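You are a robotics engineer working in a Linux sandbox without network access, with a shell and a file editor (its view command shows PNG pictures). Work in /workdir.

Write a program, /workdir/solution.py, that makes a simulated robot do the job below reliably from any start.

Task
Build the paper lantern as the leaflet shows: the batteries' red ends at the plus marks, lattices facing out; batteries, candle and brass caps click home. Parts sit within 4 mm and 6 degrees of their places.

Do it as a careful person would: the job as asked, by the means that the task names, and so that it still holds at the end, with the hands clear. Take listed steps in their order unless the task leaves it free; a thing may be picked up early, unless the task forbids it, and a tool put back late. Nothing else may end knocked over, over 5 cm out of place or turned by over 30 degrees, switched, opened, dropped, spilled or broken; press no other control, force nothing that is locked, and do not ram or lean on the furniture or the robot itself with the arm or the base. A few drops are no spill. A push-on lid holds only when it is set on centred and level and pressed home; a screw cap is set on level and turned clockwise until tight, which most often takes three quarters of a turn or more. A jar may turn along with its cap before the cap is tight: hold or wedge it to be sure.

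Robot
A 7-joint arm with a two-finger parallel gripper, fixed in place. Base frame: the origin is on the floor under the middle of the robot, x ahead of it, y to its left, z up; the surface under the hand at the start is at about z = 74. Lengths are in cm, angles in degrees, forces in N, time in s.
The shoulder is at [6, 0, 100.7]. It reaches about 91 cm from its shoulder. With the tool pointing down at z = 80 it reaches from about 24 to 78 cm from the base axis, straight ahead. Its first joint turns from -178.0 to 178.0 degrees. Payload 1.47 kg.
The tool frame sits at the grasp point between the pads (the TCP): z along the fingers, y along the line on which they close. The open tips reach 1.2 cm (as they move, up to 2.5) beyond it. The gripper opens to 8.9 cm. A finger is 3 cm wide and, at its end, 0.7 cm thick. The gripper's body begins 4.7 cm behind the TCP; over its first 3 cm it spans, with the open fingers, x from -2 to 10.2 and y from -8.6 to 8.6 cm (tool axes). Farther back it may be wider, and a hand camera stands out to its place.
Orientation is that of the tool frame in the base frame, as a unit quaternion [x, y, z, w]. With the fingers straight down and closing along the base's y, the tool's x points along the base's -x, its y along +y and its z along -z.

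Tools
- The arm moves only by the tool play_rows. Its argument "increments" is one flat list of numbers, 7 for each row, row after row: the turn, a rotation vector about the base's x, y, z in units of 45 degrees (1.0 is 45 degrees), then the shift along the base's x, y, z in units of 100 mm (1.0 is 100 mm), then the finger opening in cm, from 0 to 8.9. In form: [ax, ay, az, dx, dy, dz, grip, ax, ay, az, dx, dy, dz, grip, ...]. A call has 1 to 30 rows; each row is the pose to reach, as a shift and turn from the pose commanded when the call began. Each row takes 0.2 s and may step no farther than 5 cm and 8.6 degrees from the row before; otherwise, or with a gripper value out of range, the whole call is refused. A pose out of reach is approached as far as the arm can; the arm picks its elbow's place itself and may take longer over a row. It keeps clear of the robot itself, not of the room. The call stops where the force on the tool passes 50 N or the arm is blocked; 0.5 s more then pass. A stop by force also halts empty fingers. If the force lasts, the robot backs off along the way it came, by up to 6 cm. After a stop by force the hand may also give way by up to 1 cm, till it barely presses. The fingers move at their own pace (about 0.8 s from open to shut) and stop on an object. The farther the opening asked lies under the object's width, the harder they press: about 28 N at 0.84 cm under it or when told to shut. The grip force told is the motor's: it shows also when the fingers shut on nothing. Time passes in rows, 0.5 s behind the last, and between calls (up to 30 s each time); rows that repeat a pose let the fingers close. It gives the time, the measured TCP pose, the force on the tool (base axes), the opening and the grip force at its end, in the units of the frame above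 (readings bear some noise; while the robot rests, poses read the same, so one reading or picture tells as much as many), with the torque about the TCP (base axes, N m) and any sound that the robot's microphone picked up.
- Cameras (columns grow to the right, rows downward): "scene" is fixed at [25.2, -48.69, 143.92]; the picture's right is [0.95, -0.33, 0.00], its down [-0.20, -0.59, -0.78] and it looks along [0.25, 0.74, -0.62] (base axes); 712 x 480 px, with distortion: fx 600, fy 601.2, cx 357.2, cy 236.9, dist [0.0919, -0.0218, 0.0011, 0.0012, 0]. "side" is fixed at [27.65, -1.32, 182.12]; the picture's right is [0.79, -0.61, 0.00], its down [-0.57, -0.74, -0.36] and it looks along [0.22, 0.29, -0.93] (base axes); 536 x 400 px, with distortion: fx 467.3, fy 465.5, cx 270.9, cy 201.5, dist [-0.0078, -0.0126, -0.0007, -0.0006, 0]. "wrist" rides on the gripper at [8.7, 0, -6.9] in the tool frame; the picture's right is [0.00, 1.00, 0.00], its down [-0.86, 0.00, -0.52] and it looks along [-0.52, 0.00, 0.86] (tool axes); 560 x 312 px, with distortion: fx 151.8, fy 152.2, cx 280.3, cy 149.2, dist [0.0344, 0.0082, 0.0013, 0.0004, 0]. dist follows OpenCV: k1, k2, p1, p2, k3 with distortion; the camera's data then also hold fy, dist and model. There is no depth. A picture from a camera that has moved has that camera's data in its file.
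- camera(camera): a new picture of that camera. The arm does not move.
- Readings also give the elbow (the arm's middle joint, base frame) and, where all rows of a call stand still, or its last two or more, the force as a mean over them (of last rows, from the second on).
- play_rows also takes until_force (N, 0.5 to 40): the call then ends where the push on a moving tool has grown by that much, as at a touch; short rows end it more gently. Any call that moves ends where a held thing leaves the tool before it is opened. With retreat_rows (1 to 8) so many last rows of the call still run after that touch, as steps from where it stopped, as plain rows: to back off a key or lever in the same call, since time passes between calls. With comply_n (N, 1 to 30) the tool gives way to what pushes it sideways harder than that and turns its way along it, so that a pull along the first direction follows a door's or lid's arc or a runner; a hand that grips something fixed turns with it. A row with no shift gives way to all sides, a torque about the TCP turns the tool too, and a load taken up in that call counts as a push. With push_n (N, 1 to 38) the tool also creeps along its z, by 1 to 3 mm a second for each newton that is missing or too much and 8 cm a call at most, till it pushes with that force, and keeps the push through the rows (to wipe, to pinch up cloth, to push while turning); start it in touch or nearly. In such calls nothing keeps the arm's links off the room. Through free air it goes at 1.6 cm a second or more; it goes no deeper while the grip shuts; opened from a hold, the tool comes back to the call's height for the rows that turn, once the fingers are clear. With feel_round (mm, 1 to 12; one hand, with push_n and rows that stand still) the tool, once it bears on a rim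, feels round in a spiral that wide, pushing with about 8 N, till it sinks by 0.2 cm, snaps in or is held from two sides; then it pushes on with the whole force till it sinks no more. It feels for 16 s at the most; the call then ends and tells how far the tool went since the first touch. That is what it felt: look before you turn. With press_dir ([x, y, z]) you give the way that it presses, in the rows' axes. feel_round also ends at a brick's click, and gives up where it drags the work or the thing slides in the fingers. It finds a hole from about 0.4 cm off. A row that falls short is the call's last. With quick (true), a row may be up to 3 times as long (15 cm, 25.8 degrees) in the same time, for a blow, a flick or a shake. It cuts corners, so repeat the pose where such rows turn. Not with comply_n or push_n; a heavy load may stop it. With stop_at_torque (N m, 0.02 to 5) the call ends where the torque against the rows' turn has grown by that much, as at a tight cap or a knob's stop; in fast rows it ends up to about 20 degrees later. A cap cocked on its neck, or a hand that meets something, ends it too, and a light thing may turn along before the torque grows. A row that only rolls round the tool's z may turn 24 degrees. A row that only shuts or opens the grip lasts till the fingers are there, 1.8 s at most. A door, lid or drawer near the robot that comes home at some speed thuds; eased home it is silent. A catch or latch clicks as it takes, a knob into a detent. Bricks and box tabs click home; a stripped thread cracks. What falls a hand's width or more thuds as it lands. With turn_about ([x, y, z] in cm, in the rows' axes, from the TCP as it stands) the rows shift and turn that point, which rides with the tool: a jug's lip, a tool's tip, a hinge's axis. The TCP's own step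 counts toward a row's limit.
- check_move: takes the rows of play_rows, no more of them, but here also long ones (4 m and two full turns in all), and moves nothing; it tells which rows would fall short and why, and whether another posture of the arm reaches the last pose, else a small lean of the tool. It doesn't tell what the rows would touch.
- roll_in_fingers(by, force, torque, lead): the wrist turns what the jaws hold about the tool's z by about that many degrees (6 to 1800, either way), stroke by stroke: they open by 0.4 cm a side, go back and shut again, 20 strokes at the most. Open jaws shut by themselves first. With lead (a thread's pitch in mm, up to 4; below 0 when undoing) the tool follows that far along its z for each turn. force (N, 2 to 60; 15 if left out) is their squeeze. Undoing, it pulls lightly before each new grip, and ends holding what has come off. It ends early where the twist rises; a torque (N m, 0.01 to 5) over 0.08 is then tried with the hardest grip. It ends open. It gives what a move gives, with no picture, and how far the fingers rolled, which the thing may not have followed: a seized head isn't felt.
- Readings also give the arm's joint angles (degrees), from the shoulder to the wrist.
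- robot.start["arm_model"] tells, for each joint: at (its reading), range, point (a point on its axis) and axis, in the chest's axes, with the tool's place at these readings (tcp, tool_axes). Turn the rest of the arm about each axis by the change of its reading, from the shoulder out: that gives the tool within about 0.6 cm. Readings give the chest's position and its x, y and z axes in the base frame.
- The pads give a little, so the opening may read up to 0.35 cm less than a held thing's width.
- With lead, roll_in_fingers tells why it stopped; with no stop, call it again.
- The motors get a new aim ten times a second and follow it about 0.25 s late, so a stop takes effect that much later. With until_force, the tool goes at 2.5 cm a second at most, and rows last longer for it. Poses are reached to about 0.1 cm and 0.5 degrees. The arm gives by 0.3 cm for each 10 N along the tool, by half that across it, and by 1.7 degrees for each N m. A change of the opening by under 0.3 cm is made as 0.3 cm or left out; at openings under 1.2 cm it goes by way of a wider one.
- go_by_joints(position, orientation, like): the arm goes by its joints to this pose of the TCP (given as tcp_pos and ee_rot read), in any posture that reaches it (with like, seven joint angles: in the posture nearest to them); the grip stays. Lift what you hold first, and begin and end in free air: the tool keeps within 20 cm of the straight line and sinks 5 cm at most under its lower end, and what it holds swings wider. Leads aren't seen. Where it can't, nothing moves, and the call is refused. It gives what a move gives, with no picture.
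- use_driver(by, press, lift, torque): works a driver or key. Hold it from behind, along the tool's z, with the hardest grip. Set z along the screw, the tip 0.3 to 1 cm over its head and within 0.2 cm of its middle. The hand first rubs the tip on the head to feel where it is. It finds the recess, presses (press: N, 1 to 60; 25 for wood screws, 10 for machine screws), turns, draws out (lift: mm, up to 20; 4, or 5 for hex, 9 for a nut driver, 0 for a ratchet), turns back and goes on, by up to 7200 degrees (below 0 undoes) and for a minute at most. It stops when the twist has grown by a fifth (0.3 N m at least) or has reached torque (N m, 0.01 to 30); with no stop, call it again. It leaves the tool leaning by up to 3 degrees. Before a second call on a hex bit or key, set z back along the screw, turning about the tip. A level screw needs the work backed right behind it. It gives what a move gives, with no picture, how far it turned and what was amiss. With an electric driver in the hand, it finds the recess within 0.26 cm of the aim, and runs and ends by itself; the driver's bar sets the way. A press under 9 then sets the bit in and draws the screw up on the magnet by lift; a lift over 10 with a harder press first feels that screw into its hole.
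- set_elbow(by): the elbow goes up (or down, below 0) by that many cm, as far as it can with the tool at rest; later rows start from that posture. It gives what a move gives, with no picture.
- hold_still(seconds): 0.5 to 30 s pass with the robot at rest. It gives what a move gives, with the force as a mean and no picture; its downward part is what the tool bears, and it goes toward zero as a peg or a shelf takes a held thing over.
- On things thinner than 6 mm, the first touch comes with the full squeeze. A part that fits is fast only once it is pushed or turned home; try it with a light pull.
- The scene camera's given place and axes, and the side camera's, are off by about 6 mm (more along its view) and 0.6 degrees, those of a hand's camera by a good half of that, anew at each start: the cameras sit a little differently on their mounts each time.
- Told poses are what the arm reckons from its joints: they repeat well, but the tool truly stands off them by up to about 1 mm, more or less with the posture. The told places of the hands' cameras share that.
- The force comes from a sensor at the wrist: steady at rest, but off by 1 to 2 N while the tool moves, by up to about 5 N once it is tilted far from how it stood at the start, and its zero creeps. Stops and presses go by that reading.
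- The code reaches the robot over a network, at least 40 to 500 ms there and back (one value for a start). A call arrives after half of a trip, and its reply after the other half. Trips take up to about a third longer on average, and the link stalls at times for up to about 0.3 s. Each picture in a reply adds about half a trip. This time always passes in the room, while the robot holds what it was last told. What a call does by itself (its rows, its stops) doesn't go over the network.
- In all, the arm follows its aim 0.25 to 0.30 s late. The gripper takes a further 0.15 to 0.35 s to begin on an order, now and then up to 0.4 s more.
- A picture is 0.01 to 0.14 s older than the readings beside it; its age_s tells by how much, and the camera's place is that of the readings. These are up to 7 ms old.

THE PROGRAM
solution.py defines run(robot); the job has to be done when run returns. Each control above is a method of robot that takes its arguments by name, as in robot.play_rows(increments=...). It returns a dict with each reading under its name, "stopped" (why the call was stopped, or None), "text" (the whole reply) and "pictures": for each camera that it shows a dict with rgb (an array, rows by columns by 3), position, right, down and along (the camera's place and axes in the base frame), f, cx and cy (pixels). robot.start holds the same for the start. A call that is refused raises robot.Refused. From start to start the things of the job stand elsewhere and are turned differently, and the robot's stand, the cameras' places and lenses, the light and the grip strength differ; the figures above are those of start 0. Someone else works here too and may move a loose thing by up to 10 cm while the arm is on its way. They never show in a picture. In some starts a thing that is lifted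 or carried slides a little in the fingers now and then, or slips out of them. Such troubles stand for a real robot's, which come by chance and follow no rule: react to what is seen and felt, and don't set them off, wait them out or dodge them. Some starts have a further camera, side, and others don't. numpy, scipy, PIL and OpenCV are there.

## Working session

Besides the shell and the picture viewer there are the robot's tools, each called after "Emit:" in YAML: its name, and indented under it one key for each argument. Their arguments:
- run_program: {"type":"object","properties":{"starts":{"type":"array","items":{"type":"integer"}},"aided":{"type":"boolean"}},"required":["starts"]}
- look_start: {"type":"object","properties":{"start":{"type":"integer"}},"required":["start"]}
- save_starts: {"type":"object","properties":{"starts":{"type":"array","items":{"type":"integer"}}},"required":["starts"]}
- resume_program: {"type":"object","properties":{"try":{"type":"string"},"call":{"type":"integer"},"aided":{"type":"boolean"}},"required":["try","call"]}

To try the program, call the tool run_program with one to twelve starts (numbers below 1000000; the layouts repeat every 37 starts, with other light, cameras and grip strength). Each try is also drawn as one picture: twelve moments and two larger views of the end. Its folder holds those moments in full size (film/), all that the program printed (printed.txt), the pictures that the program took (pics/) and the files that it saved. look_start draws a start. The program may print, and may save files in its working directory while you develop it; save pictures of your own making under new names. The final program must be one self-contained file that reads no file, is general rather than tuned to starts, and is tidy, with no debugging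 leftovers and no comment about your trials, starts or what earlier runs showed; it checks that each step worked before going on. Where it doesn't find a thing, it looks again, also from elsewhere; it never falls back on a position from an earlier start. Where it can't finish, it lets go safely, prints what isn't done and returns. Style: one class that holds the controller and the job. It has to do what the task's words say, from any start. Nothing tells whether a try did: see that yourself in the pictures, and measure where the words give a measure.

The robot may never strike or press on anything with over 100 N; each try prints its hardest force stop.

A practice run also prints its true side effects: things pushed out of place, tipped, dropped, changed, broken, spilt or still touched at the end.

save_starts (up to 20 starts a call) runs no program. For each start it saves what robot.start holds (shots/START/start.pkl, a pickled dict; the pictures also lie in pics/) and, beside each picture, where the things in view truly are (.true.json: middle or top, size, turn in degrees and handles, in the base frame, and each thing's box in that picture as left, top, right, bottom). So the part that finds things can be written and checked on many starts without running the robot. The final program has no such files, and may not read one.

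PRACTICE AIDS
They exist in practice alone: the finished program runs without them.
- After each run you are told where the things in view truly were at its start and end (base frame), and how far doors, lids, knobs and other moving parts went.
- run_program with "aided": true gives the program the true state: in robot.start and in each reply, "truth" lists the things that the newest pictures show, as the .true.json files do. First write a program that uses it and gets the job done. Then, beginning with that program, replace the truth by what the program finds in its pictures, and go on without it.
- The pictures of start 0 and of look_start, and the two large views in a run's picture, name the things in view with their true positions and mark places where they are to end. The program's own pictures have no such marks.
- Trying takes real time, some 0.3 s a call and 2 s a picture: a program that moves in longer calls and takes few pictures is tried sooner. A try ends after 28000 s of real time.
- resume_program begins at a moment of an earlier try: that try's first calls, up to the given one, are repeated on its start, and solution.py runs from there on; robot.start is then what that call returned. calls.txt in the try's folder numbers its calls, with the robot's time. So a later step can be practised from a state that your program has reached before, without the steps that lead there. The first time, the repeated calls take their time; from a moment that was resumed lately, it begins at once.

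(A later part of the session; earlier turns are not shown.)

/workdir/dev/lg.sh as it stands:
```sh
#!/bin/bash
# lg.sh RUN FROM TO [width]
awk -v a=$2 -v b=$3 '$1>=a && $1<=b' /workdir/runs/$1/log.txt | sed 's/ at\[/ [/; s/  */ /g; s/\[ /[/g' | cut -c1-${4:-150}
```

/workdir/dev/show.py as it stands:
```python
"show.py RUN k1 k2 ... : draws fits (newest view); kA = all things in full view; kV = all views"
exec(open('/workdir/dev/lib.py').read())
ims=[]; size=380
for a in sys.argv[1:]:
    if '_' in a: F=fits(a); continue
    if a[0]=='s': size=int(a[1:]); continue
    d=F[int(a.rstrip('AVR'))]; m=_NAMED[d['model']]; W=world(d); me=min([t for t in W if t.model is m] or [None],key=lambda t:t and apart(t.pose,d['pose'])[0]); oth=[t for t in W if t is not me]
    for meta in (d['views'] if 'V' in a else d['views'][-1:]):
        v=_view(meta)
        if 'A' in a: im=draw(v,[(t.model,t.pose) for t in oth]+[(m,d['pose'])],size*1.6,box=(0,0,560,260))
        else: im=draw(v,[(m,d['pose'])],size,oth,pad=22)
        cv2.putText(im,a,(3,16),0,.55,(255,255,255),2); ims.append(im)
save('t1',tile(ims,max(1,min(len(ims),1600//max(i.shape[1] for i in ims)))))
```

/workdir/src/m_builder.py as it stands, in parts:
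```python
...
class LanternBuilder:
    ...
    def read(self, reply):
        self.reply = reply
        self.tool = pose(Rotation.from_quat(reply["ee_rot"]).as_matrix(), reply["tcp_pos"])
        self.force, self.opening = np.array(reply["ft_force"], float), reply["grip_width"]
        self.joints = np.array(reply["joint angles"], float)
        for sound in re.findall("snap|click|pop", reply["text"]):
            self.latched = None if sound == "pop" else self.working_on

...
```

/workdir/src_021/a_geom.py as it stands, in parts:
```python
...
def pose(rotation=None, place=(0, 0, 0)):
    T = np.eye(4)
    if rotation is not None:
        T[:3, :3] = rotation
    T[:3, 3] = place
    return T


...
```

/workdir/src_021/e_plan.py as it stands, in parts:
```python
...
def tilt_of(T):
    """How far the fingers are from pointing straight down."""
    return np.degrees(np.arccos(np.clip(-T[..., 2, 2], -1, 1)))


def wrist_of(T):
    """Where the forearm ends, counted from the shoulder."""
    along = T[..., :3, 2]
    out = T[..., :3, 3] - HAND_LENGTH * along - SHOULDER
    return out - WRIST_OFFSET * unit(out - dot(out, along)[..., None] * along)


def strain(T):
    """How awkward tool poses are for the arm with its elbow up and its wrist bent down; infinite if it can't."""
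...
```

Emit:
run_program:
  starts: [1,3,5,8,9,10,11,12,13,14,15,16]
  aided: true

```text
start 1: the program ran to its end; ended at 1782 s after 952 calls; force stops 0; side effects: none; picture: runs/022_start1/film.png
truly, at the start (base frame, cm): lantern plinth middle [38.3, 30.5, 76.0], turned 33.0 degrees; grooved post middle [59.4, 25.2, 83.0], turned -42.0 degrees; grooved post middle [64.3, 20.9, 83.0], turned -42.0 degrees; grooved post middle [69.2, 16.6, 83.0], turned -42.0 degrees; grooved post middle [74.0, 12.3, 83.0], turned -42.0 degrees; cream lattice panel middle [16.0, 63.6, 80.7], turned -45.0 degrees; red lattice panel middle [26.1, 53.5, 80.7], turned -45.0 degrees; cream lattice panel middle [20.9, 68.6, 80.7], turned -45.0 degrees; red lattice panel middle [31.1, 58.4, 80.7], turned -45.0 degrees; top rail middle [49.1, 7.2, 75.4], turned -42.0 degrees; top rail middle [52.4, 10.9, 75.4], turned -42.0 degrees; top rail middle [55.7, 14.6, 75.4], turned -42.0 degrees; top rail middle [59.1, 18.4, 75.4], turned -42.0 degrees; lantern roof middle [18.6, 46.2, 77.1], turned -45.0 degrees; lantern battery middle [71.5, 5.1, 75.5], turned -16.0 degrees; lantern battery middle [67.6, -7.8, 74.7], turned 34.0 degrees
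truly, at the end (base frame, cm): lantern plinth middle [38.4, 30.5, 76.0], turned 33.0 degrees; grooved post middle [36.6, 22.3, 83.0], turned 33.0 degrees; grooved post middle [40.2, 38.8, 83.0], turned -147.0 degrees; grooved post middle [46.7, 28.7, 83.0], turned 123.0 degrees; grooved post middle [30.1, 32.4, 83.1], turned -57.0 degrees; cream lattice panel middle [41.6, 25.6, 82.7], turned 33.0 degrees; red lattice panel middle [43.4, 33.8, 82.7], turned 123.0 degrees; cream lattice panel middle [35.2, 35.7, 82.7], turned -147.0 degrees; red lattice panel middle [33.3, 27.3, 82.7], turned -57.0 degrees; top rail middle [41.6, 25.5, 89.4], turned 32.0 degrees; top rail middle [35.1, 35.6, 89.4], turned 32.0 degrees; top rail middle [33.3, 27.3, 89.4], turned 123.0 degrees; top rail middle [43.4, 33.8, 89.4], turned 122.0 degrees; lantern roof middle [18.6, 46.2, 77.1], turned -45.0 degrees; lantern battery middle [40.3, 27.7, 77.9], turned 33.0 degrees; lantern battery middle [36.6, 33.5, 77.9], turned 33.0 degrees
560 1117s MISHAP a cap was not found again
560 1117s TROUBLE a cap was not found again
608 1202s TROUBLE a cap was not found again
654 1278s TROUBLE a cap was not found again
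698 1350s TROUBLE a cap was not found again
705 1372s SHORT None
Stopped: a cap was not found again
Not done: brass caps, roof

start 3: the program ran to its end; ended at 1367 s after 751 calls; force stops 1, the hardest at 59 N; side effects: none; picture: runs/022_start3/film.png
truly, at the start (base frame, cm): lantern plinth middle [53.0, 27.7, 76.0], turned 44.0 degrees; grooved post middle [72.6, 16.9, 83.0], turned -51.0 degrees; grooved post middle [76.6, 11.9, 83.0], turned -51.0 degrees; grooved post middle [80.7, 6.8, 83.0], turned -51.0 degrees; grooved post middle [84.8, 1.7, 83.0], turned -51.0 degrees; cream lattice panel middle [22.6, 57.8, 80.7], turned -49.0 degrees; red lattice panel middle [32.0, 46.9, 80.7], turned -49.0 degrees; cream lattice panel middle [27.9, 62.4, 80.7], turned -49.0 degrees; red lattice panel middle [37.3, 51.4, 80.7], turned -49.0 degrees; top rail middle [60.0, -4.7, 75.1], turned 130.0 degrees; top rail middle [63.2, 4.0, 75.4], turned -51.0 degrees; top rail middle [67.2, 7.1, 75.4], turned -51.0 degrees; top rail middle [71.1, 10.2, 75.4], turned -51.0 degrees; lantern roof middle [27.7, 32.3, 77.0], turned -26.0 degrees; lantern battery middle [72.3, -6.2, 75.9], turned 123.0 degrees; lantern battery middle [54.6, 9.8, 75.3], turned -47.0 degrees
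truly, at the end (base frame, cm): lantern plinth middle [53.0, 27.7, 76.0], turned 44.0 degrees; grooved post middle [52.9, 19.2, 83.0], turned 44.0 degrees; grooved post middle [53.1, 36.2, 83.0], turned -134.0 degrees; grooved post middle [44.5, 27.8, 83.0], turned -46.0 degrees; grooved post middle [61.5, 27.6, 83.0], turned 134.0 degrees; cream lattice panel middle [48.8, 32.0, 82.7], turned -136.0 degrees; red lattice panel middle [32.0, 46.9, 80.7], turned -49.0 degrees; cream lattice panel middle [27.4, 61.9, 80.7], turned -49.0 degrees; red lattice panel middle [37.3, 51.4, 80.7], turned -49.0 degrees; top rail middle [60.0, -4.7, 75.1], turned 130.0 degrees; top rail middle [63.3, 4.0, 75.4], turned -51.0 degrees; top rail middle [67.2, 7.1, 75.4], turned -51.0 degrees; top rail middle [71.1, 10.2, 75.4], turned -51.0 degrees; lantern roof middle [27.7, 32.3, 77.0], turned -26.0 degrees; lantern battery middle [55.4, 25.3, 77.9], turned 44.0 degrees; lantern battery middle [50.7, 30.2, 77.9], turned 44.0 degrees
265 481s TROUBLE a cream panel was not found again
340 630s TROUBLE a cream panel was not found again
386 710s TROUBLE a cream panel was not found again
432 793s TROUBLE a cream panel was not found again
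470 873s SHORT None
472 876s SHORT None
Stopped: a cream panel was not found again
Not done: cream panels, red panels, lower rails, upper rails, brass caps, roof

start 5: the program ran to its end; ended at 5060 s after 3377 calls; force stops 0; side effects: none; picture: runs/022_start5/film.png
truly, at the start (base frame, cm): lantern plinth middle [43.8, -13.7, 76.0], turned 93.0 degrees; grooved post middle [51.4, -30.9, 83.0], turned -91.0 degrees; grooved post middle [51.3, -37.4, 83.0], turned -91.0 degrees; grooved post middle [51.1, -43.9, 83.0], turned -91.0 degrees; grooved post middle [51.0, -50.4, 83.0], turned -91.0 degrees; cream lattice panel middle [47.1, 21.5, 80.7], turned -92.0 degrees; red lattice panel middle [46.6, 7.1, 80.7], turned -92.0 degrees; cream lattice panel middle [54.1, 21.3, 80.7], turned -92.0 degrees; red lattice panel middle [53.5, 6.9, 80.7], turned -92.0 degrees; top rail middle [29.7, -34.8, 75.4], turned -95.0 degrees; top rail middle [35.9, -34.9, 75.4], turned -91.0 degrees; top rail middle [40.9, -35.0, 75.4], turned -91.0 degrees; top rail middle [45.9, -35.1, 75.4], turned -91.0 degrees; lantern roof middle [33.7, 7.5, 77.1], turned -178.0 degrees; lantern battery middle [28.0, -59.5, 74.7], turned -89.0 degrees; lantern battery middle [29.4, -46.4, 75.5], turned 176.0 degrees
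truly, at the end (base frame, cm): lantern plinth middle [43.7, -13.4, 76.0], turned 95.0 degrees; grooved post middle [38.0, -20.0, 83.1], turned 5.0 degrees; grooved post middle [36.7, -8.1, 83.1], turned -85.0 degrees; grooved post middle [50.5, -18.8, 83.1], turned 95.0 degrees; grooved post middle [49.5, -6.5, 83.2], turned -174.0 degrees; cream lattice panel middle [37.4, -14.0, 82.7], turned -84.0 degrees; red lattice panel middle [44.3, -19.5, 82.7], turned 5.0 degrees; cream lattice panel middle [50.0, -12.8, 82.7], turned 95.0 degrees; red lattice panel middle [43.6, -7.2, 84.1], turned -173.0 degrees; top rail middle [37.0, -14.2, 89.5], turned -83.0 degrees; top rail middle [48.2, -13.8, 83.6], turned -86.0 degrees; top rail middle [38.7, 39.5, 75.0], turned 65.0 degrees; top rail middle [40.0, -36.0, 75.4], turned -60.0 degrees; lantern roof middle [33.7, 7.5, 77.1], turned -178.0 degrees; lantern battery middle [40.3, -13.8, 77.9], turned 95.0 degrees; lantern battery middle [47.1, -13.1, 77.9], turned 95.0 degrees
224 433s MISHAP a post slipped out of the fingers
224 433s TROUBLE a post slipped out of the fingers
443 842s MISHAP a rail did not go into its seat
497 911s MISHAP a rail did not go into its seat
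551 978s MISHAP a rail did not go into its seat
625 1089s MISHAP a rail did not go into its seat
Stopped: the upper rails are not all in place
Not done: upper rails, brass caps, roof

start 8: the program ran to its end; ended at 1204 s after 515 calls; force stops 0; side effects: none; picture: runs/022_start8/film.png
truly, at the start (base frame, cm): lantern plinth middle [40.7, -11.5, 76.0], turned 102.0 degrees; grooved post middle [47.9, -28.2, 83.0], turned -87.0 degrees; grooved post middle [48.3, -34.7, 83.0], turned -87.0 degrees; grooved post middle [48.6, -41.2, 83.0], turned -87.0 degrees; grooved post middle [48.9, -47.6, 83.0], turned -87.0 degrees; cream lattice panel middle [40.3, 29.4, 80.7], turned -87.0 degrees; red lattice panel middle [41.0, 15.1, 80.7], turned -87.0 degrees; cream lattice panel middle [47.3, 29.8, 80.7], turned -87.0 degrees; red lattice panel middle [48.0, 15.4, 80.7], turned -87.0 degrees; top rail middle [27.7, -26.1, 75.4], turned 96.0 degrees; top rail middle [32.8, -33.3, 75.4], turned -87.0 degrees; top rail middle [37.8, -33.0, 75.4], turned -87.0 degrees; top rail middle [42.7, -32.7, 75.4], turned -87.0 degrees; lantern roof middle [32.8, 7.0, 77.1], turned -170.0 degrees; lantern battery middle [41.4, -53.9, 75.2], turned 74.0 degrees; lantern battery middle [24.6, -39.8, 75.2], turned -159.0 degrees
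truly, at the end (base frame, cm): lantern plinth middle [40.7, -11.5, 76.0], turned 102.0 degrees; grooved post middle [36.1, -18.6, 83.0], turned 12.0 degrees; grooved post middle [33.6, -6.9, 83.0], turned -78.0 degrees; grooved post middle [47.9, -16.1, 83.1], turned 102.0 degrees; grooved post middle [45.4, -4.4, 83.0], turned -168.0 degrees; cream lattice panel middle [34.9, -12.8, 82.7], turned -78.0 degrees; red lattice panel middle [42.0, -17.3, 82.7], turned 12.0 degrees; cream lattice panel middle [46.6, -10.3, 82.7], turned 102.0 degrees; red lattice panel middle [39.5, -5.6, 82.7], turned -168.0 degrees; top rail middle [34.9, -12.8, 89.4], turned 102.0 degrees; top rail middle [46.6, -10.3, 89.4], turned -78.0 degrees; top rail middle [39.5, -5.7, 89.4], turned 12.0 degrees; top rail middle [42.0, -17.4, 89.4], turned 12.0 degrees; lantern roof middle [40.8, -11.6, 91.7], turned -168.0 degrees; lantern battery middle [37.4, -12.3, 77.9], turned 102.0 degrees; lantern battery middle [44.0, -10.8, 78.0], turned 102.0 degrees
The lantern is built.
515 1204s END cpu 69

start 9: the program ran to its end; ended at 345 s after 177 calls; force stops 0; side effects: none; picture: runs/022_start9/film.png
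truly, at the start (base frame, cm): lantern plinth middle [35.4, 23.3, 76.0], turned 129.0 degrees; grooved post middle [62.1, 20.3, 83.0], turned -44.0 degrees; grooved post middle [66.8, 15.8, 83.0], turned -44.0 degrees; grooved post middle [71.5, 11.3, 83.0], turned -44.0 degrees; grooved post middle [76.2, 6.8, 83.0], turned -44.0 degrees; cream lattice panel middle [15.2, 58.0, 80.7], turned -43.0 degrees; red lattice panel middle [25.7, 48.1, 80.7], turned -43.0 degrees; cream lattice panel middle [20.0, 63.1, 80.7], turned -43.0 degrees; red lattice panel middle [30.5, 53.2, 80.7], turned -43.0 degrees; top rail middle [45.9, 5.9, 75.4], turned 152.0 degrees; top rail middle [54.6, 6.2, 75.4], turned -44.0 degrees; top rail middle [58.0, 9.9, 75.4], turned -44.0 degrees; top rail middle [61.5, 13.5, 75.4], turned -44.0 degrees; lantern roof middle [21.1, 37.2, 77.1], turned 138.0 degrees; lantern battery middle [79.9, -5.6, 74.7], turned -147.0 degrees; lantern battery middle [66.0, -3.8, 75.9], turned -44.0 degrees
truly, at the end (base frame, cm): lantern plinth middle [35.4, 23.3, 76.0], turned 129.0 degrees; grooved post middle [62.1, 20.3, 83.0], turned -44.0 degrees; grooved post middle [66.8, 15.8, 83.0], turned -44.0 degrees; grooved post middle [71.5, 11.3, 83.0], turned -44.0 degrees; grooved post middle [76.2, 6.8, 83.0], turned -44.0 degrees; cream lattice panel middle [15.2, 58.0, 80.7], turned -43.0 degrees; red lattice panel middle [25.7, 48.1, 80.7], turned -43.0 degrees; cream lattice panel middle [20.0, 63.1, 80.7], turned -43.0 degrees; red lattice panel middle [30.5, 53.2, 80.7], turned -43.0 degrees; top rail middle [45.9, 5.9, 75.4], turned 152.0 degrees; top rail middle [54.6, 6.2, 75.4], turned -44.0 degrees; top rail middle [58.0, 9.9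, 75.4], turned -44.0 degrees; top rail middle [61.5, 13.5, 75.4], turned -44.0 degrees; lantern roof middle [21.1, 37.2, 77.1], turned 138.0 degrees; lantern battery middle [32.8, 21.2, 78.0], turned 129.0 degrees; lantern battery middle [38.2, 25.4, 77.9], turned 129.0 degrees
117 233s SHORT None
120 237s SHORT None
120 237s TROUBLE the arm did not get where it was sent
125 247s SHORT None
128 252s SHORT None
128 252s TROUBLE the arm did not get where it was sent
Stopped: the arm did not get where it was sent
Not done: candle, posts, cream panels, red panels, lower rails, upper rails, brass caps, roof

start 10: the program ran to its end; ended at 693 s after 356 calls; force stops 0; side effects: none; picture: runs/022_start10/film.png
truly, at the start (base frame, cm): lantern plinth middle [47.4, -0.9, 76.0], turned 179.0 degrees; grooved post middle [53.0, -18.8, 83.0], turned -88.0 degrees; grooved post middle [53.2, -25.3, 83.0], turned -88.0 degrees; grooved post middle [53.4, -31.8, 83.0], turned -88.0 degrees; grooved post middle [53.6, -38.3, 83.0], turned -88.0 degrees; cream lattice panel middle [45.7, 37.2, 80.7], turned -80.0 degrees; red lattice panel middle [48.2, 23.0, 80.7], turned -80.0 degrees; cream lattice panel middle [52.6, 38.4, 80.7], turned -80.0 degrees; red lattice panel middle [55.1, 24.3, 80.7], turned -80.0 degrees; top rail middle [32.7, -23.8, 75.4], turned -88.0 degrees; top rail middle [37.5, -25.5, 75.4], turned 84.0 degrees; top rail middle [42.7, -23.5, 75.4], turned -88.0 degrees; top rail middle [47.7, -23.3, 75.4], turned -88.0 degrees; lantern roof middle [36.3, 17.0, 77.1], turned 45.0 degrees; lantern battery middle [48.7, -34.6, 75.5], turned -176.0 degrees; lantern battery middle [36.5, -44.2, 75.3], turned 94.0 degrees
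truly, at the end (base frame, cm): lantern plinth middle [47.4, -0.9, 76.0], turned 179.0 degrees; grooved post middle [41.3, -6.8, 83.0], turned 0.0 degrees; grooved post middle [53.6, 5.0, 83.0], turned 178.0 degrees; grooved post middle [53.3, -7.0, 83.0], turned 90.0 degrees; grooved post middle [41.5, 5.2, 83.0], turned -91.0 degrees; cream lattice panel middle [47.6, 5.1, 82.7], turned 179.0 degrees; red lattice panel middle [48.2, 23.0, 80.7], turned -80.0 degrees; cream lattice panel middle [31.8, 41.3, 76.0], turned 145.0 degrees; red lattice panel middle [55.1, 24.3, 80.7], turned -80.0 degrees; top rail middle [32.7, -23.8, 75.4], turned -88.0 degrees; top rail middle [37.5, -25.5, 75.4], turned 84.0 degrees; top rail middle [42.7, -23.5, 75.4], turned -88.0 degrees; top rail middle [47.7, -23.3, 75.4], turned -88.0 degrees; lantern roof middle [36.3, 17.0, 77.1], turned 45.0 degrees; lantern battery middle [47.6, 2.5, 77.9], turned 179.0 degrees; lantern battery middle [47.5, -4.3, 77.9], turned 179.0 degrees
230 452s MISHAP a panel has slid in the fingers
241 472s MISHAP a cream panel slipped out of the fingers
241 472s TROUBLE a cream panel slipped out of the fingers
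268 530s TROUBLE a cream panel could not be made out
281 554s MISHAP a panel has slid in the fingers
315 627s TROUBLE there is no way to take a cream panel
Stopped: there is no way to take a cream panel
Not done: cream panels, red panels, lower rails, upper rails, brass caps, roof

start 11: the program ran to its end; ended at 1292 s after 588 calls; force stops 0; side effects: none; picture: runs/022_start11/film.png
truly, at the start (base frame, cm): lantern plinth middle [50.1, 4.2, 76.0], turned 44.0 degrees; grooved post middle [52.0, -15.0, 83.0], turned -90.0 degrees; grooved post middle [52.0, -21.5, 83.0], turned -90.0 degrees; grooved post middle [52.0, -28.0, 83.0], turned -90.0 degrees; grooved post middle [52.0, -34.5, 83.0], turned -90.0 degrees; cream lattice panel middle [44.1, 44.2, 80.7], turned -89.0 degrees; red lattice panel middle [44.3, 29.8, 80.7], turned -89.0 degrees; cream lattice panel middle [51.1, 44.3, 80.7], turned -89.0 degrees; red lattice panel middle [51.3, 29.9, 80.7], turned -89.0 degrees; top rail middle [28.8, -22.2, 75.2], turned 87.0 degrees; top rail middle [36.6, -19.3, 75.4], turned -90.0 degrees; top rail middle [41.6, -19.3, 75.4], turned -90.0 degrees; top rail middle [46.6, -19.3, 75.4], turned -90.0 degrees; lantern roof middle [34.1, 23.0, 77.1], turned 92.0 degrees; lantern battery middle [31.0, -10.1, 75.5], turned -166.0 degrees; lantern battery middle [37.3, -40.2, 74.7], turned 176.0 degrees
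truly, at the end (base frame, cm): lantern plinth middle [50.1, 4.2, 76.0], turned 44.0 degrees; grooved post middle [50.1, -4.3, 83.0], turned 44.0 degrees; grooved post middle [41.7, 4.3, 83.0], turned -46.0 degrees; grooved post middle [50.2, 12.7, 83.0], turned -135.0 degrees; grooved post middle [58.7, 4.2, 83.0], turned 134.0 degrees; cream lattice panel middle [54.4, 0.0, 82.7], turned 44.0 degrees; red lattice panel middle [45.9, 0.0, 82.7], turned -46.0 degrees; cream lattice panel middle [46.0, 8.6, 82.7], turned -136.0 degrees; red lattice panel middle [54.5, 8.4, 82.7], turned 134.0 degrees; top rail middle [46.0, 8.5, 89.4], turned -136.0 degrees; top rail middle [54.4, 0.0, 89.4], turned 44.0 degrees; top rail middle [45.9, 0.0, 89.4], turned -46.0 degrees; top rail middle [54.5, 8.4, 89.4], turned -45.0 degrees; lantern roof middle [50.2, 4.3, 91.7], turned 44.0 degrees; lantern battery middle [52.6, 1.9, 78.0], turned 44.0 degrees; lantern battery middle [47.8, 6.7, 77.9], turned 44.0 degrees
The lantern is built.
588 1292s END cpu 75

start 12: the program ran to its end; ended at 968 s after 530 calls; force stops 0; side effects: none; picture: runs/022_start12/film.png
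truly, at the start (base frame, cm): lantern plinth middle [41.6, 38.1, 76.0], turned -157.0 degrees; grooved post middle [60.8, 30.0, 83.0], turned -45.0 degrees; grooved post middle [65.4, 25.5, 83.0], turned -45.0 degrees; grooved post middle [70.0, 20.9, 83.0], turned -45.0 degrees; grooved post middle [74.7, 16.3, 83.0], turned -45.0 degrees; cream lattice panel middle [9.0, 70.0, 80.7], turned -37.0 degrees; red lattice panel middle [20.5, 61.4, 80.7], turned -37.0 degrees; cream lattice panel middle [13.1, 75.6, 80.7], turned -37.0 degrees; red lattice panel middle [24.7, 67.1, 80.7], turned -37.0 degrees; top rail middle [49.5, 12.5, 75.4], turned -45.0 degrees; top rail middle [53.0, 16.1, 75.4], turned -45.0 degrees; top rail middle [56.5, 19.6, 75.4], turned -45.0 degrees; top rail middle [60.1, 23.2, 75.4], turned -45.0 degrees; lantern roof middle [17.4, 47.6, 77.1], turned -135.0 degrees; lantern battery middle [48.9, 4.7, 74.7], turned 141.0 degrees; lantern battery middle [71.6, 7.7, 75.5], turned -123.0 degrees
truly, at the end (base frame, cm): lantern plinth middle [42.0, 44.4, 76.0], turned -158.0 degrees; grooved post middle [38.8, 36.6, 83.0], turned 23.0 degrees; grooved post middle [49.9, 41.1, 83.0], turned 112.0 degrees; grooved post middle [45.3, 52.2, 83.0], turned -158.0 degrees; grooved post middle [34.2, 47.7, 83.0], turned -67.0 degrees; cream lattice panel middle [44.3, 38.9, 82.7], turned 23.0 degrees; red lattice panel middle [47.6, 46.7, 82.7], turned 112.0 degrees; cream lattice panel middle [39.8, 50.0, 82.7], turned -158.0 degrees; red lattice panel middle [36.5, 42.1, 82.7], turned -68.0 degrees; top rail middle [44.4, 38.9, 89.4], turned 22.0 degrees; top rail middle [39.8, 50.0, 89.4], turned 22.0 degrees; top rail middle [36.6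, 42.2, 89.4], turned 112.0 degrees; top rail middle [47.7, 46.7, 89.4], turned 112.0 degrees; lantern roof middle [42.1, 44.4, 91.7], turned -158.0 degrees; lantern battery middle [43.4, 41.3, 77.9], turned -158.0 degrees; lantern battery middle [40.8, 47.5, 77.9], turned -158.0 degrees
The lantern is built.
530 968s END cpu 71

start 13: the program ran to its end; ended at 1123 s after 547 calls; force stops 0; side effects: none; picture: runs/022_start13/film.png
truly, at the start (base frame, cm): lantern plinth middle [43.2, 41.2, 76.0], turned -58.0 degrees; grooved post middle [61.2, 31.0, 83.0], turned -50.0 degrees; grooved post middle [65.4, 26.1, 83.0], turned -50.0 degrees; grooved post middle [69.6, 21.1, 83.0], turned -50.0 degrees; grooved post middle [73.8, 16.1, 83.0], turned -50.0 degrees; cream lattice panel middle [14.6, 67.9, 80.7], turned -48.0 degrees; red lattice panel middle [24.2, 57.2, 80.7], turned -48.0 degrees; cream lattice panel middle [19.9, 72.6, 80.7], turned -48.0 degrees; red lattice panel middle [29.4, 61.8, 80.7], turned -48.0 degrees; top rail middle [48.4, 14.6, 75.4], turned -50.0 degrees; top rail middle [52.2, 17.8, 75.4], turned -50.0 degrees; top rail middle [56.0, 21.1, 75.4], turned -50.0 degrees; top rail middle [59.8, 24.3, 75.4], turned -50.0 degrees; lantern roof middle [13.1, 48.5, 77.1], turned -84.0 degrees; lantern battery middle [53.0, 2.9, 75.1], turned -120.0 degrees; lantern battery middle [69.7, 5.7, 74.7], turned -136.0 degrees
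truly, at the end (base frame, cm): lantern plinth middle [43.2, 41.2, 76.0], turned -58.0 degrees; grooved post middle [41.4, 32.9, 83.1], turned 32.0 degrees; grooved post middle [45.1, 49.4, 83.1], turned -148.0 degrees; grooved post middle [51.5, 39.3, 83.1], turned 122.0 degrees; grooved post middle [34.9, 43.0, 83.0], turned -58.0 degrees; cream lattice panel middle [48.3, 44.4, 82.7], turned 123.0 degrees; red lattice panel middle [46.5, 36.1, 82.7], turned 32.0 degrees; cream lattice panel middle [38.1, 37.9, 82.7], turned -57.0 degrees; red lattice panel middle [40.0, 46.3, 82.7], turned -148.0 degrees; top rail middle [38.1, 38.0, 89.4], turned 123.0 degrees; top rail middle [48.3, 44.4, 89.4], turned 122.0 degrees; top rail middle [46.5, 36.1, 89.4], turned 32.0 degrees; top rail middle [40.0, 46.2, 89.4], turned 32.0 degrees; lantern roof middle [43.2, 41.1, 91.7], turned -148.0 degrees; lantern battery middle [40.3, 39.4, 78.0], turned -58.0 degrees; lantern battery middle [46.0, 43.0, 77.9], turned -58.0 degrees
The lantern is built.
547 1123s END cpu 76

start 14: the program ran to its end; ended at 998 s after 522 calls; force stops 0; side effects: none; picture: runs/022_start14/film.png
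truly, at the start (base frame, cm): lantern plinth middle [47.8, 4.6, 76.0], turned -111.0 degrees; grooved post middle [50.7, -13.8, 83.0], turned -83.0 degrees; grooved post middle [51.5, -20.2, 83.0], turned -83.0 degrees; grooved post middle [52.3, -26.7, 83.0], turned -83.0 degrees; grooved post middle [53.1, -33.1, 83.0], turned -83.0 degrees; cream lattice panel middle [46.3, 43.7, 80.7], turned -90.0 degrees; red lattice panel middle [46.3, 29.3, 80.7], turned -90.0 degrees; cream lattice panel middle [53.3, 43.7, 80.7], turned -90.0 degrees; red lattice panel middle [53.3, 29.3, 80.7], turned -90.0 degrees; top rail middle [31.0, -20.5, 75.4], turned -83.0 degrees; top rail middle [36.0, -19.9, 75.4], turned -83.0 degrees; top rail middle [40.9, -19.3, 75.4], turned -83.0 degrees; top rail middle [45.9, -18.7, 75.4], turned -83.0 degrees; lantern roof middle [32.7, 24.1, 77.1], turned -10.0 degrees; lantern battery middle [26.2, -36.3, 74.7], turned 60.0 degrees; lantern battery middle [45.6, -42.2, 74.7], turned 28.0 degrees
truly, at the end (base frame, cm): lantern plinth middle [47.8, 4.6, 76.0], turned -111.0 degrees; grooved post middle [40.1, 1.1, 83.1], turned -22.0 degrees; grooved post middle [51.3, -3.2, 83.1], turned 68.0 degrees; grooved post middle [44.5, 12.3, 83.0], turned -111.0 degrees; grooved post middle [55.7, 8.0, 83.1], turned 159.0 degrees; cream lattice panel middle [53.5, 2.4, 82.7], turned 69.0 degrees; red lattice panel middle [45.7, -1.0, 82.7], turned -22.0 degrees; cream lattice panel middle [42.3, 6.8, 82.7], turned -111.0 degrees; red lattice panel middle [50.1, 10.1, 82.7], turned 158.0 degrees; top rail middle [42.3, 6.8, 89.4], turned 68.0 degrees; top rail middle [53.5, 2.3, 89.4], turned 68.0 degrees; top rail middle [45.6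, -1.0, 89.4], turned -22.0 degrees; top rail middle [50.1, 10.2, 89.4], turned -22.0 degrees; lantern roof middle [47.9, 4.6, 91.7], turned -23.0 degrees; lantern battery middle [44.7, 5.9, 78.0], turned -111.0 degrees; lantern battery middle [51.0, 3.4, 77.9], turned -111.0 degrees
263 527s MISHAP a panel has slid in the fingers
408 814s TROUBLE there is no way to take a cap
The lantern is built.
522 998s END cpu 72

start 15: the program ran to its end; ended at 1025 s after 556 calls; force stops 1, the hardest at 50 N; side effects: none; picture: runs/022_start15/film.png
truly, at the start (base frame, cm): lantern plinth middle [38.8, 37.3, 76.0], turned -94.0 degrees; grooved post middle [56.8, 27.5, 83.0], turned -49.0 degrees; grooved post middle [61.1, 22.6, 83.0], turned -49.0 degrees; grooved post middle [65.4, 17.7, 83.0], turned -49.0 degrees; grooved post middle [69.7, 12.8, 83.0], turned -49.0 degrees; cream lattice panel middle [8.9, 64.9, 80.7], turned -40.0 degrees; red lattice panel middle [19.9, 55.6, 80.7], turned -40.0 degrees; cream lattice panel middle [13.4, 70.2, 80.7], turned -40.0 degrees; red lattice panel middle [24.4, 61.0, 80.7], turned -40.0 degrees; top rail middle [44.3, 10.7, 75.4], turned -49.0 degrees; top rail middle [48.1, 14.0, 75.4], turned -49.0 degrees; top rail middle [51.8, 17.4, 75.4], turned -49.0 degrees; top rail middle [55.6, 20.7, 75.4], turned -49.0 degrees; lantern roof middle [13.0, 47.7, 77.1], turned -40.0 degrees; lantern battery middle [53.1, -7.4, 74.7], turned -22.0 degrees; lantern battery middle [62.7, -0.7, 75.2], turned 133.0 degrees
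truly, at the end (base frame, cm): lantern plinth middle [38.9, 37.3, 76.0], turned -94.0 degrees; grooved post middle [44.4, 30.8, 83.0], turned 86.0 degrees; grooved post middle [32.4, 31.7, 83.1], turned -4.0 degrees; grooved post middle [33.3, 43.7, 83.0], turned -94.0 degrees; grooved post middle [45.3, 42.8, 83.0], turned 176.0 degrees; cream lattice panel middle [44.9, 36.9, 82.7], turned 86.0 degrees; red lattice panel middle [38.5, 31.3, 82.7], turned -5.0 degrees; cream lattice panel middle [32.9, 37.8, 82.7], turned -94.0 degrees; red lattice panel middle [39.4, 43.2, 82.7], turned 176.0 degrees; top rail middle [32.9, 37.7, 89.4], turned 86.0 degrees; top rail middle [44.9, 36.9, 89.4], turned 86.0 degrees; top rail middle [38.4, 31.3, 89.4], turned -4.0 degrees; top rail middle [39.3, 43.3, 89.4], turned -4.0 degrees; lantern roof middle [38.8, 37.2, 91.7], turned -95.0 degrees; lantern battery middle [42.3, 37.1, 77.9], turned -94.0 degrees; lantern battery middle [35.5, 37.6, 77.9], turned -94.0 degrees
The lantern is built.
556 1025s END cpu 78

start 16: the program ran to its end; ended at 970 s after 540 calls; force stops 0; side effects: none; picture: runs/022_start16/film.png
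truly, at the start (base frame, cm): lantern plinth middle [39.7, 33.6, 76.0], turned 137.0 degrees; grooved post middle [54.1, 26.1, 83.0], turned -43.0 degrees; grooved post middle [58.8, 21.7, 83.0], turned -43.0 degrees; grooved post middle [63.6, 17.3, 83.0], turned -43.0 degrees; grooved post middle [68.4, 12.8, 83.0], turned -43.0 degrees; cream lattice panel middle [11.5, 59.8, 80.7], turned -45.0 degrees; red lattice panel middle [21.6, 49.5, 80.7], turned -45.0 degrees; cream lattice panel middle [16.5, 64.7, 80.7], turned -45.0 degrees; red lattice panel middle [26.6, 54.4, 80.7], turned -45.0 degrees; top rail middle [43.3, 8.2, 75.4], turned -43.0 degrees; top rail middle [46.7, 11.9, 75.4], turned -43.0 degrees; top rail middle [50.1, 15.6, 75.4], turned -43.0 degrees; top rail middle [53.5, 19.2, 75.4], turned -43.0 degrees; lantern roof middle [10.3, 46.1, 77.1], turned 97.0 degrees; lantern battery middle [49.7, -2.7, 75.2], turned 58.0 degrees; lantern battery middle [63.2, -1.3, 75.2], turned 144.0 degrees
truly, at the end (base frame, cm): lantern plinth middle [39.7, 33.6, 76.0], turned 137.0 degrees; grooved post middle [39.9, 25.1, 83.1], turned 46.0 degrees; grooved post middle [39.4, 42.1, 83.1], turned -133.0 degrees; grooved post middle [31.2, 33.4, 83.1], turned -43.0 degrees; grooved post middle [48.1, 33.8, 83.1], turned 136.0 degrees; cream lattice panel middle [35.5, 29.3, 82.7], turned -44.0 degrees; red lattice panel middle [44.0, 29.5, 82.7], turned 47.0 degrees; cream lattice panel middle [43.7, 38.0, 82.7], turned 137.0 degrees; red lattice panel middle [35.3, 37.8, 82.7], turned -133.0 degrees; top rail middle [35.5, 29.3, 89.4], turned -44.0 degrees; top rail middle [43.8, 38.0, 89.4], turned -44.0 degrees; top rail middle [35.3,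 37.8, 89.4], turned 47.0 degrees; top rail middle [44.0, 29.5, 89.4], turned 47.0 degrees; lantern roof middle [39.6, 33.6, 91.7], turned 47.0 degrees; lantern battery middle [37.4, 31.1, 78.0], turned 137.0 degrees; lantern battery middle [42.0, 36.1, 77.9], turned 137.0 degrees
The lantern is built.
540 970s END cpu 85
```

```bash
cd /workdir && cp -r src src_022; echo "== 1"; dev/lg.sh 022_start1 486 562 140 | tail -22; echo "== 3"; dev/lg.sh 022_start3 200 266 150 | tail -20; echo "== 9"; dev/lg.sh 022_start9 108 122 160; sed -n 115,120p runs/022_start9/calls.log | sed 's/ F \[.* w / w /' | cut -c1-260
```

```text
== 1
489 1002s pressed True 0.04 [-0.6 -1.6 22.3] 0.0
490 1004s --- brass caps cpu 72
494 1012s locate #161 cap s0.74 c1.00 n116 [8.63 68.56 74.9 ] new 0.69 alone 0.72 0.2 up 1.00 [-0.02 -0.01 0. ]
494 1012s plan cap ('brass caps', 1) cost 1.9 open 3.4 gap 0.20 tilt 0/0 [0.42 0.42 2.7 166.3 68.88 0. ]
496 1015s locate #162 cap s0.71 c1.00 n175 [8.65 68.55 74.9 ] new 0.68 alone 0.67 0.2 up 1.00 [0.01 -0.01 0. ]
501 1023s hold #163 cap s0.87 c1.00 n49 [8.69 68.56 78.64] [0.01 -0.01 0.08] | alt 0.88 n49 [0.03 -0.03 0.23] 1.68
503 1027s hold #164 cap s0.77 c0.90 n49 [30.19 32.44 95.1 ] [0.04 0.01 0.04] | alt 0.81 n48 [0.02 0.05 8.01] 1.68
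503 1027s plinth #165 plinth s0.54 c0.56 n3611 [38.4 30.54 76. ] err[0. 0.04 0. ] yaw-1 t0 1 [0.01 -0.01 0.03] -0.0 [0.01 0.01 0.05]
505 1033s probe [0 0] -0.01 [0.16 0.06 0.46] [0.06 0.04 -0.01] [-0.2 -0.5 -0.4]
506 1035s lowered 0.18 [-0.1 -0.6 0. ]
509 1038s plinth #166 plinth s0.57 c0.55 n2968 [38.39 30.53 75.97] err[-0.01 0.03 -0.03] yaw-1 t0 1 [-0.01 -0.01 -0. ] 0.1 [0.02 0.02 0.06]
509 1038s check #167 cap s0.50 c0.75 n50 [29.76 32.17 91.38] 0.8 [-0.35 -0.21 0.28] [0.41 0.49 0.49 0.5 0.16 0.26]
513 1043s locate #168 cap s0.54 c1.00 n61 [30.28 32.41 90.1 ] new 0.34 alone 0.80 6.5 up 0.95 [0.52 0.24 -1.29]
541 1092s resync 0.15 0.2
546 1099s resync 0.13 0.2
560 1117s MISHAP a cap was not found again
560 1117s TROUBLE a cap was not found again
560 1117s --- brass caps cpu 81
== 3
202 381s hold #69 post s0.64 c0.99 n331 [84.91 1.94 86.21] err[0.12 0.14 -0.02] yaw1 t0 [-0.01 -0. 0.5 ] | alt 0.64 n339 [-0.01 0. 0.6 ] 2.0
205 389s hold #70 post s0.65 c1.00 n335 [61.54 27.81 86.77] err[-0.06 0.21 0.04] yaw1 t0 [0.01 0. 0.05] | alt 0.66 n331 [-0. 0.01 0.12] 2.0
205 389s plinth #71 plinth s0.56 c0.74 n2679 [52.99 27.77 75.98] err[-0.01 0.07 -0.02] yaw0 t0 1 [0.04 -0.08 0. ] -0.4 [0.01 0.01 0.08]
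207 394s probe [0 0] 0.01 [-0.05 0.29 0.31] [0.08 -0.01 0.01] [-1.1 0.8 -0.4]
208 398s lowered -0.01 [-0.1 0.4 0.2]
211 401s plinth #72 plinth s0.58 c0.80 n2460 [52.98 27.77 75.99] err[-0.02 0.07 -0.01] yaw0 t0 1 [-0.02 0. 0.02] -0.0 [0.01 0.02 0.1 ]
211 401s check #73 post s0.70 c1.00 n362 [61.43 27.77 81.86] err[-0.08 0.17 0.03] yaw0 t0 0.14 [-0.03 0.09 -0.04] [0.7 0.58 0.58 0.62 0.11 0.15]
211 401s --- cream panels cpu 36
213 406s refit #74 cream panel s0.68 c0.05 n403 [27.61 62.52 80.7 ] err[-0.29 0.12 -0. ] yaw-0 t0 0.68 [-0.01 0.11 -0. ] [0.08 -0.08 -0.54]
214 409s resync 0.15 0.1
218 412s found #75 mat of the panels s0.66 c1.00 n844 [26.69 52.11 75.09]
220 414s refit #76 cream panel s0.73 c0.01 n520 [27.53 62.46 80.7 ] err[-0.37 0.06 -0. ] yaw0 t0 0.73 [-0.04 -0.01 -0. ] [0.08 0.52 0.07]
243 452s resync 0.15 0.1
265 481s TROUBLE a cream panel was not found again
265 481s --- cream panels cpu 49
== 9
111 218s pressed True 0.06 [-0.5 0. 5.9] 0.0
112 220s --- candle cpu 28
116 228s locate #42 candle s0.70 c0.96 n420 [64.3 -11.1 76.3] new 0.69 alone 0.73 0.3 up 0.00 [-0.03 0.18 0. ]
116 228s plan candle None cost 8.3 open 4.8 gap 0.17 tilt 27/58 [-1.86 -0.46 2.2 -142.49 -17.45 -95.21]
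117 233s SHORT None [1.3 0.3] [-14. 73.9 0.6 21.9 4.9 110.4 -23.2]
120 237s SHORT None [1.2 0.2] [-14.6 72.8 3.1 24.1 2.6 109.3 -22.7]
120 237s TROUBLE the arm did not get where it was sent
120 237s --- candle cpu 30
115 228.2 play_rows 9r g0.0  [59.43, -5.11, 84.07] w 0.0 22.6 [-6, 21, 1, 111, -1, 47, -24] 
116 None camera  {'camera': 'wrist'} None F None T None w None None [] 
117 232.6 play_rows 10r g4.8  [65.2, -12.14, 82.63] w 4.75 0.1 [-14, 74, 1, 22, 5, 110, -23] out of reach, approached as far as the arm can: row 9 (row 9: the arm is stretched; short by 1.3 cm and 0.0 degrees)
118 234.5 play_rows 5r g4.8  [63.72, -11.87, 86.63] w 4.75 0.0 [-15, 58, 3, 44, 3, 104, -23] 
119 235.5 go_by_joints  {'position': [63.7305784121767, -11.8386692892538, 86.63], 'like': [-11.588841380430235, 58.4, 0.0, 43.6, 0.0, 103.9, -21.732412845757676], 'orientation': [0.9692840418424877, 0.08602520907993189, -0.19905833263844688, -0.11603400294502
120 237.1 play_rows 5r g4.8  [65.22, -12.18, 82.5] w 4.75 0.0 [-15, 73, 3, 24, 3, 109, -23] out of reach, approached as far as the arm can: row 4 (row 4: the arm is stretched; short by 1.2 cm and 0.0 degrees)
```

```bash
cd /workdir && python dev/show.py s260 022_start1 167 168V 022_start3 74 76; grep -n "stopped" runs/022_start3/calls.log runs/022_start15/calls.log | grep -v "touch\|grew\|grown" | sed 's/ T \[.* w / w /' | cut -c1-300 | head -5; python - <<'E'
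exec(open('/workdir/dev/lib.py').read())
T=pose(Rotation.from_quat([0.96928,0.086025,-0.199058,-0.116034]).as_matrix(),[65.2,-12.14,82.63]); print(np.linalg.norm(wrist_of(T)),strain(T),tilt_of(T))
E
```

```text
runs/022_start3/calls.log:44:44 96.5 play_rows 11r g0.5 {'until_force': 4.0} [50.55, 30.34, 80.75] F [-0.5, 0.3, 0.5] w 1.36 23.8 [10, 28, 27, 110, -19, 47, 3] stopped in row 6: the force on the tool changed by as much as was asked; the commanded pose now lies on the row's line, as far along as the 
runs/022_start3/calls.log:45:45 98.2 play_rows 10r g0.5 {'until_force': 4} [50.62, 30.38, 80.6] F [0.4, 0.8, -0.7] w 1.36 25.0 [10, 29, 27, 110, -19, 47, 3] stopped in row 5: the force on the tool changed by as much as was asked; the commanded pose now lies on the row's line, as far along as the too
runs/022_start3/calls.log:47:47 103.2 play_rows 7r g0.5 {'until_force': 4} [50.58, 30.37, 80.51] F [1.1, 1.0, -0.4] w 1.4 24.8 [10, 29, 27, 110, -19, 47, 3] stopped in row 4: the force on the tool changed by as much as was asked; the commanded pose now lies on the row's line, as far along as the too
runs/022_start3/calls.log:53:53 112.2 play_rows 10r g0.0 {'until_force': 5} [50.54, 30.32, 81.4] F [-0.4, 0.3, 0.8] w 0.0 22.6 [9, 27, 27, 111, -17, 46, 1] stopped in row 10: the force on the tool changed by as much as was asked; the commanded pose now lies on the row's line, as far along as the too
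runs/022_start3/calls.log:73:73 146.4 play_rows 22r g0.5 {'until_force': 3} [49.63, 12.93, 77.18] F [-0.2, 0.4, 0.2] w 1.4 24.7 [-2, 18, 18, 132, -11, 32, -6] stopped in row 12: the force on the tool changed by as much as was asked; the commanded pose now lies on the row's line, as far along as the 
64.83540094177943 inf 26.64232901753333
```

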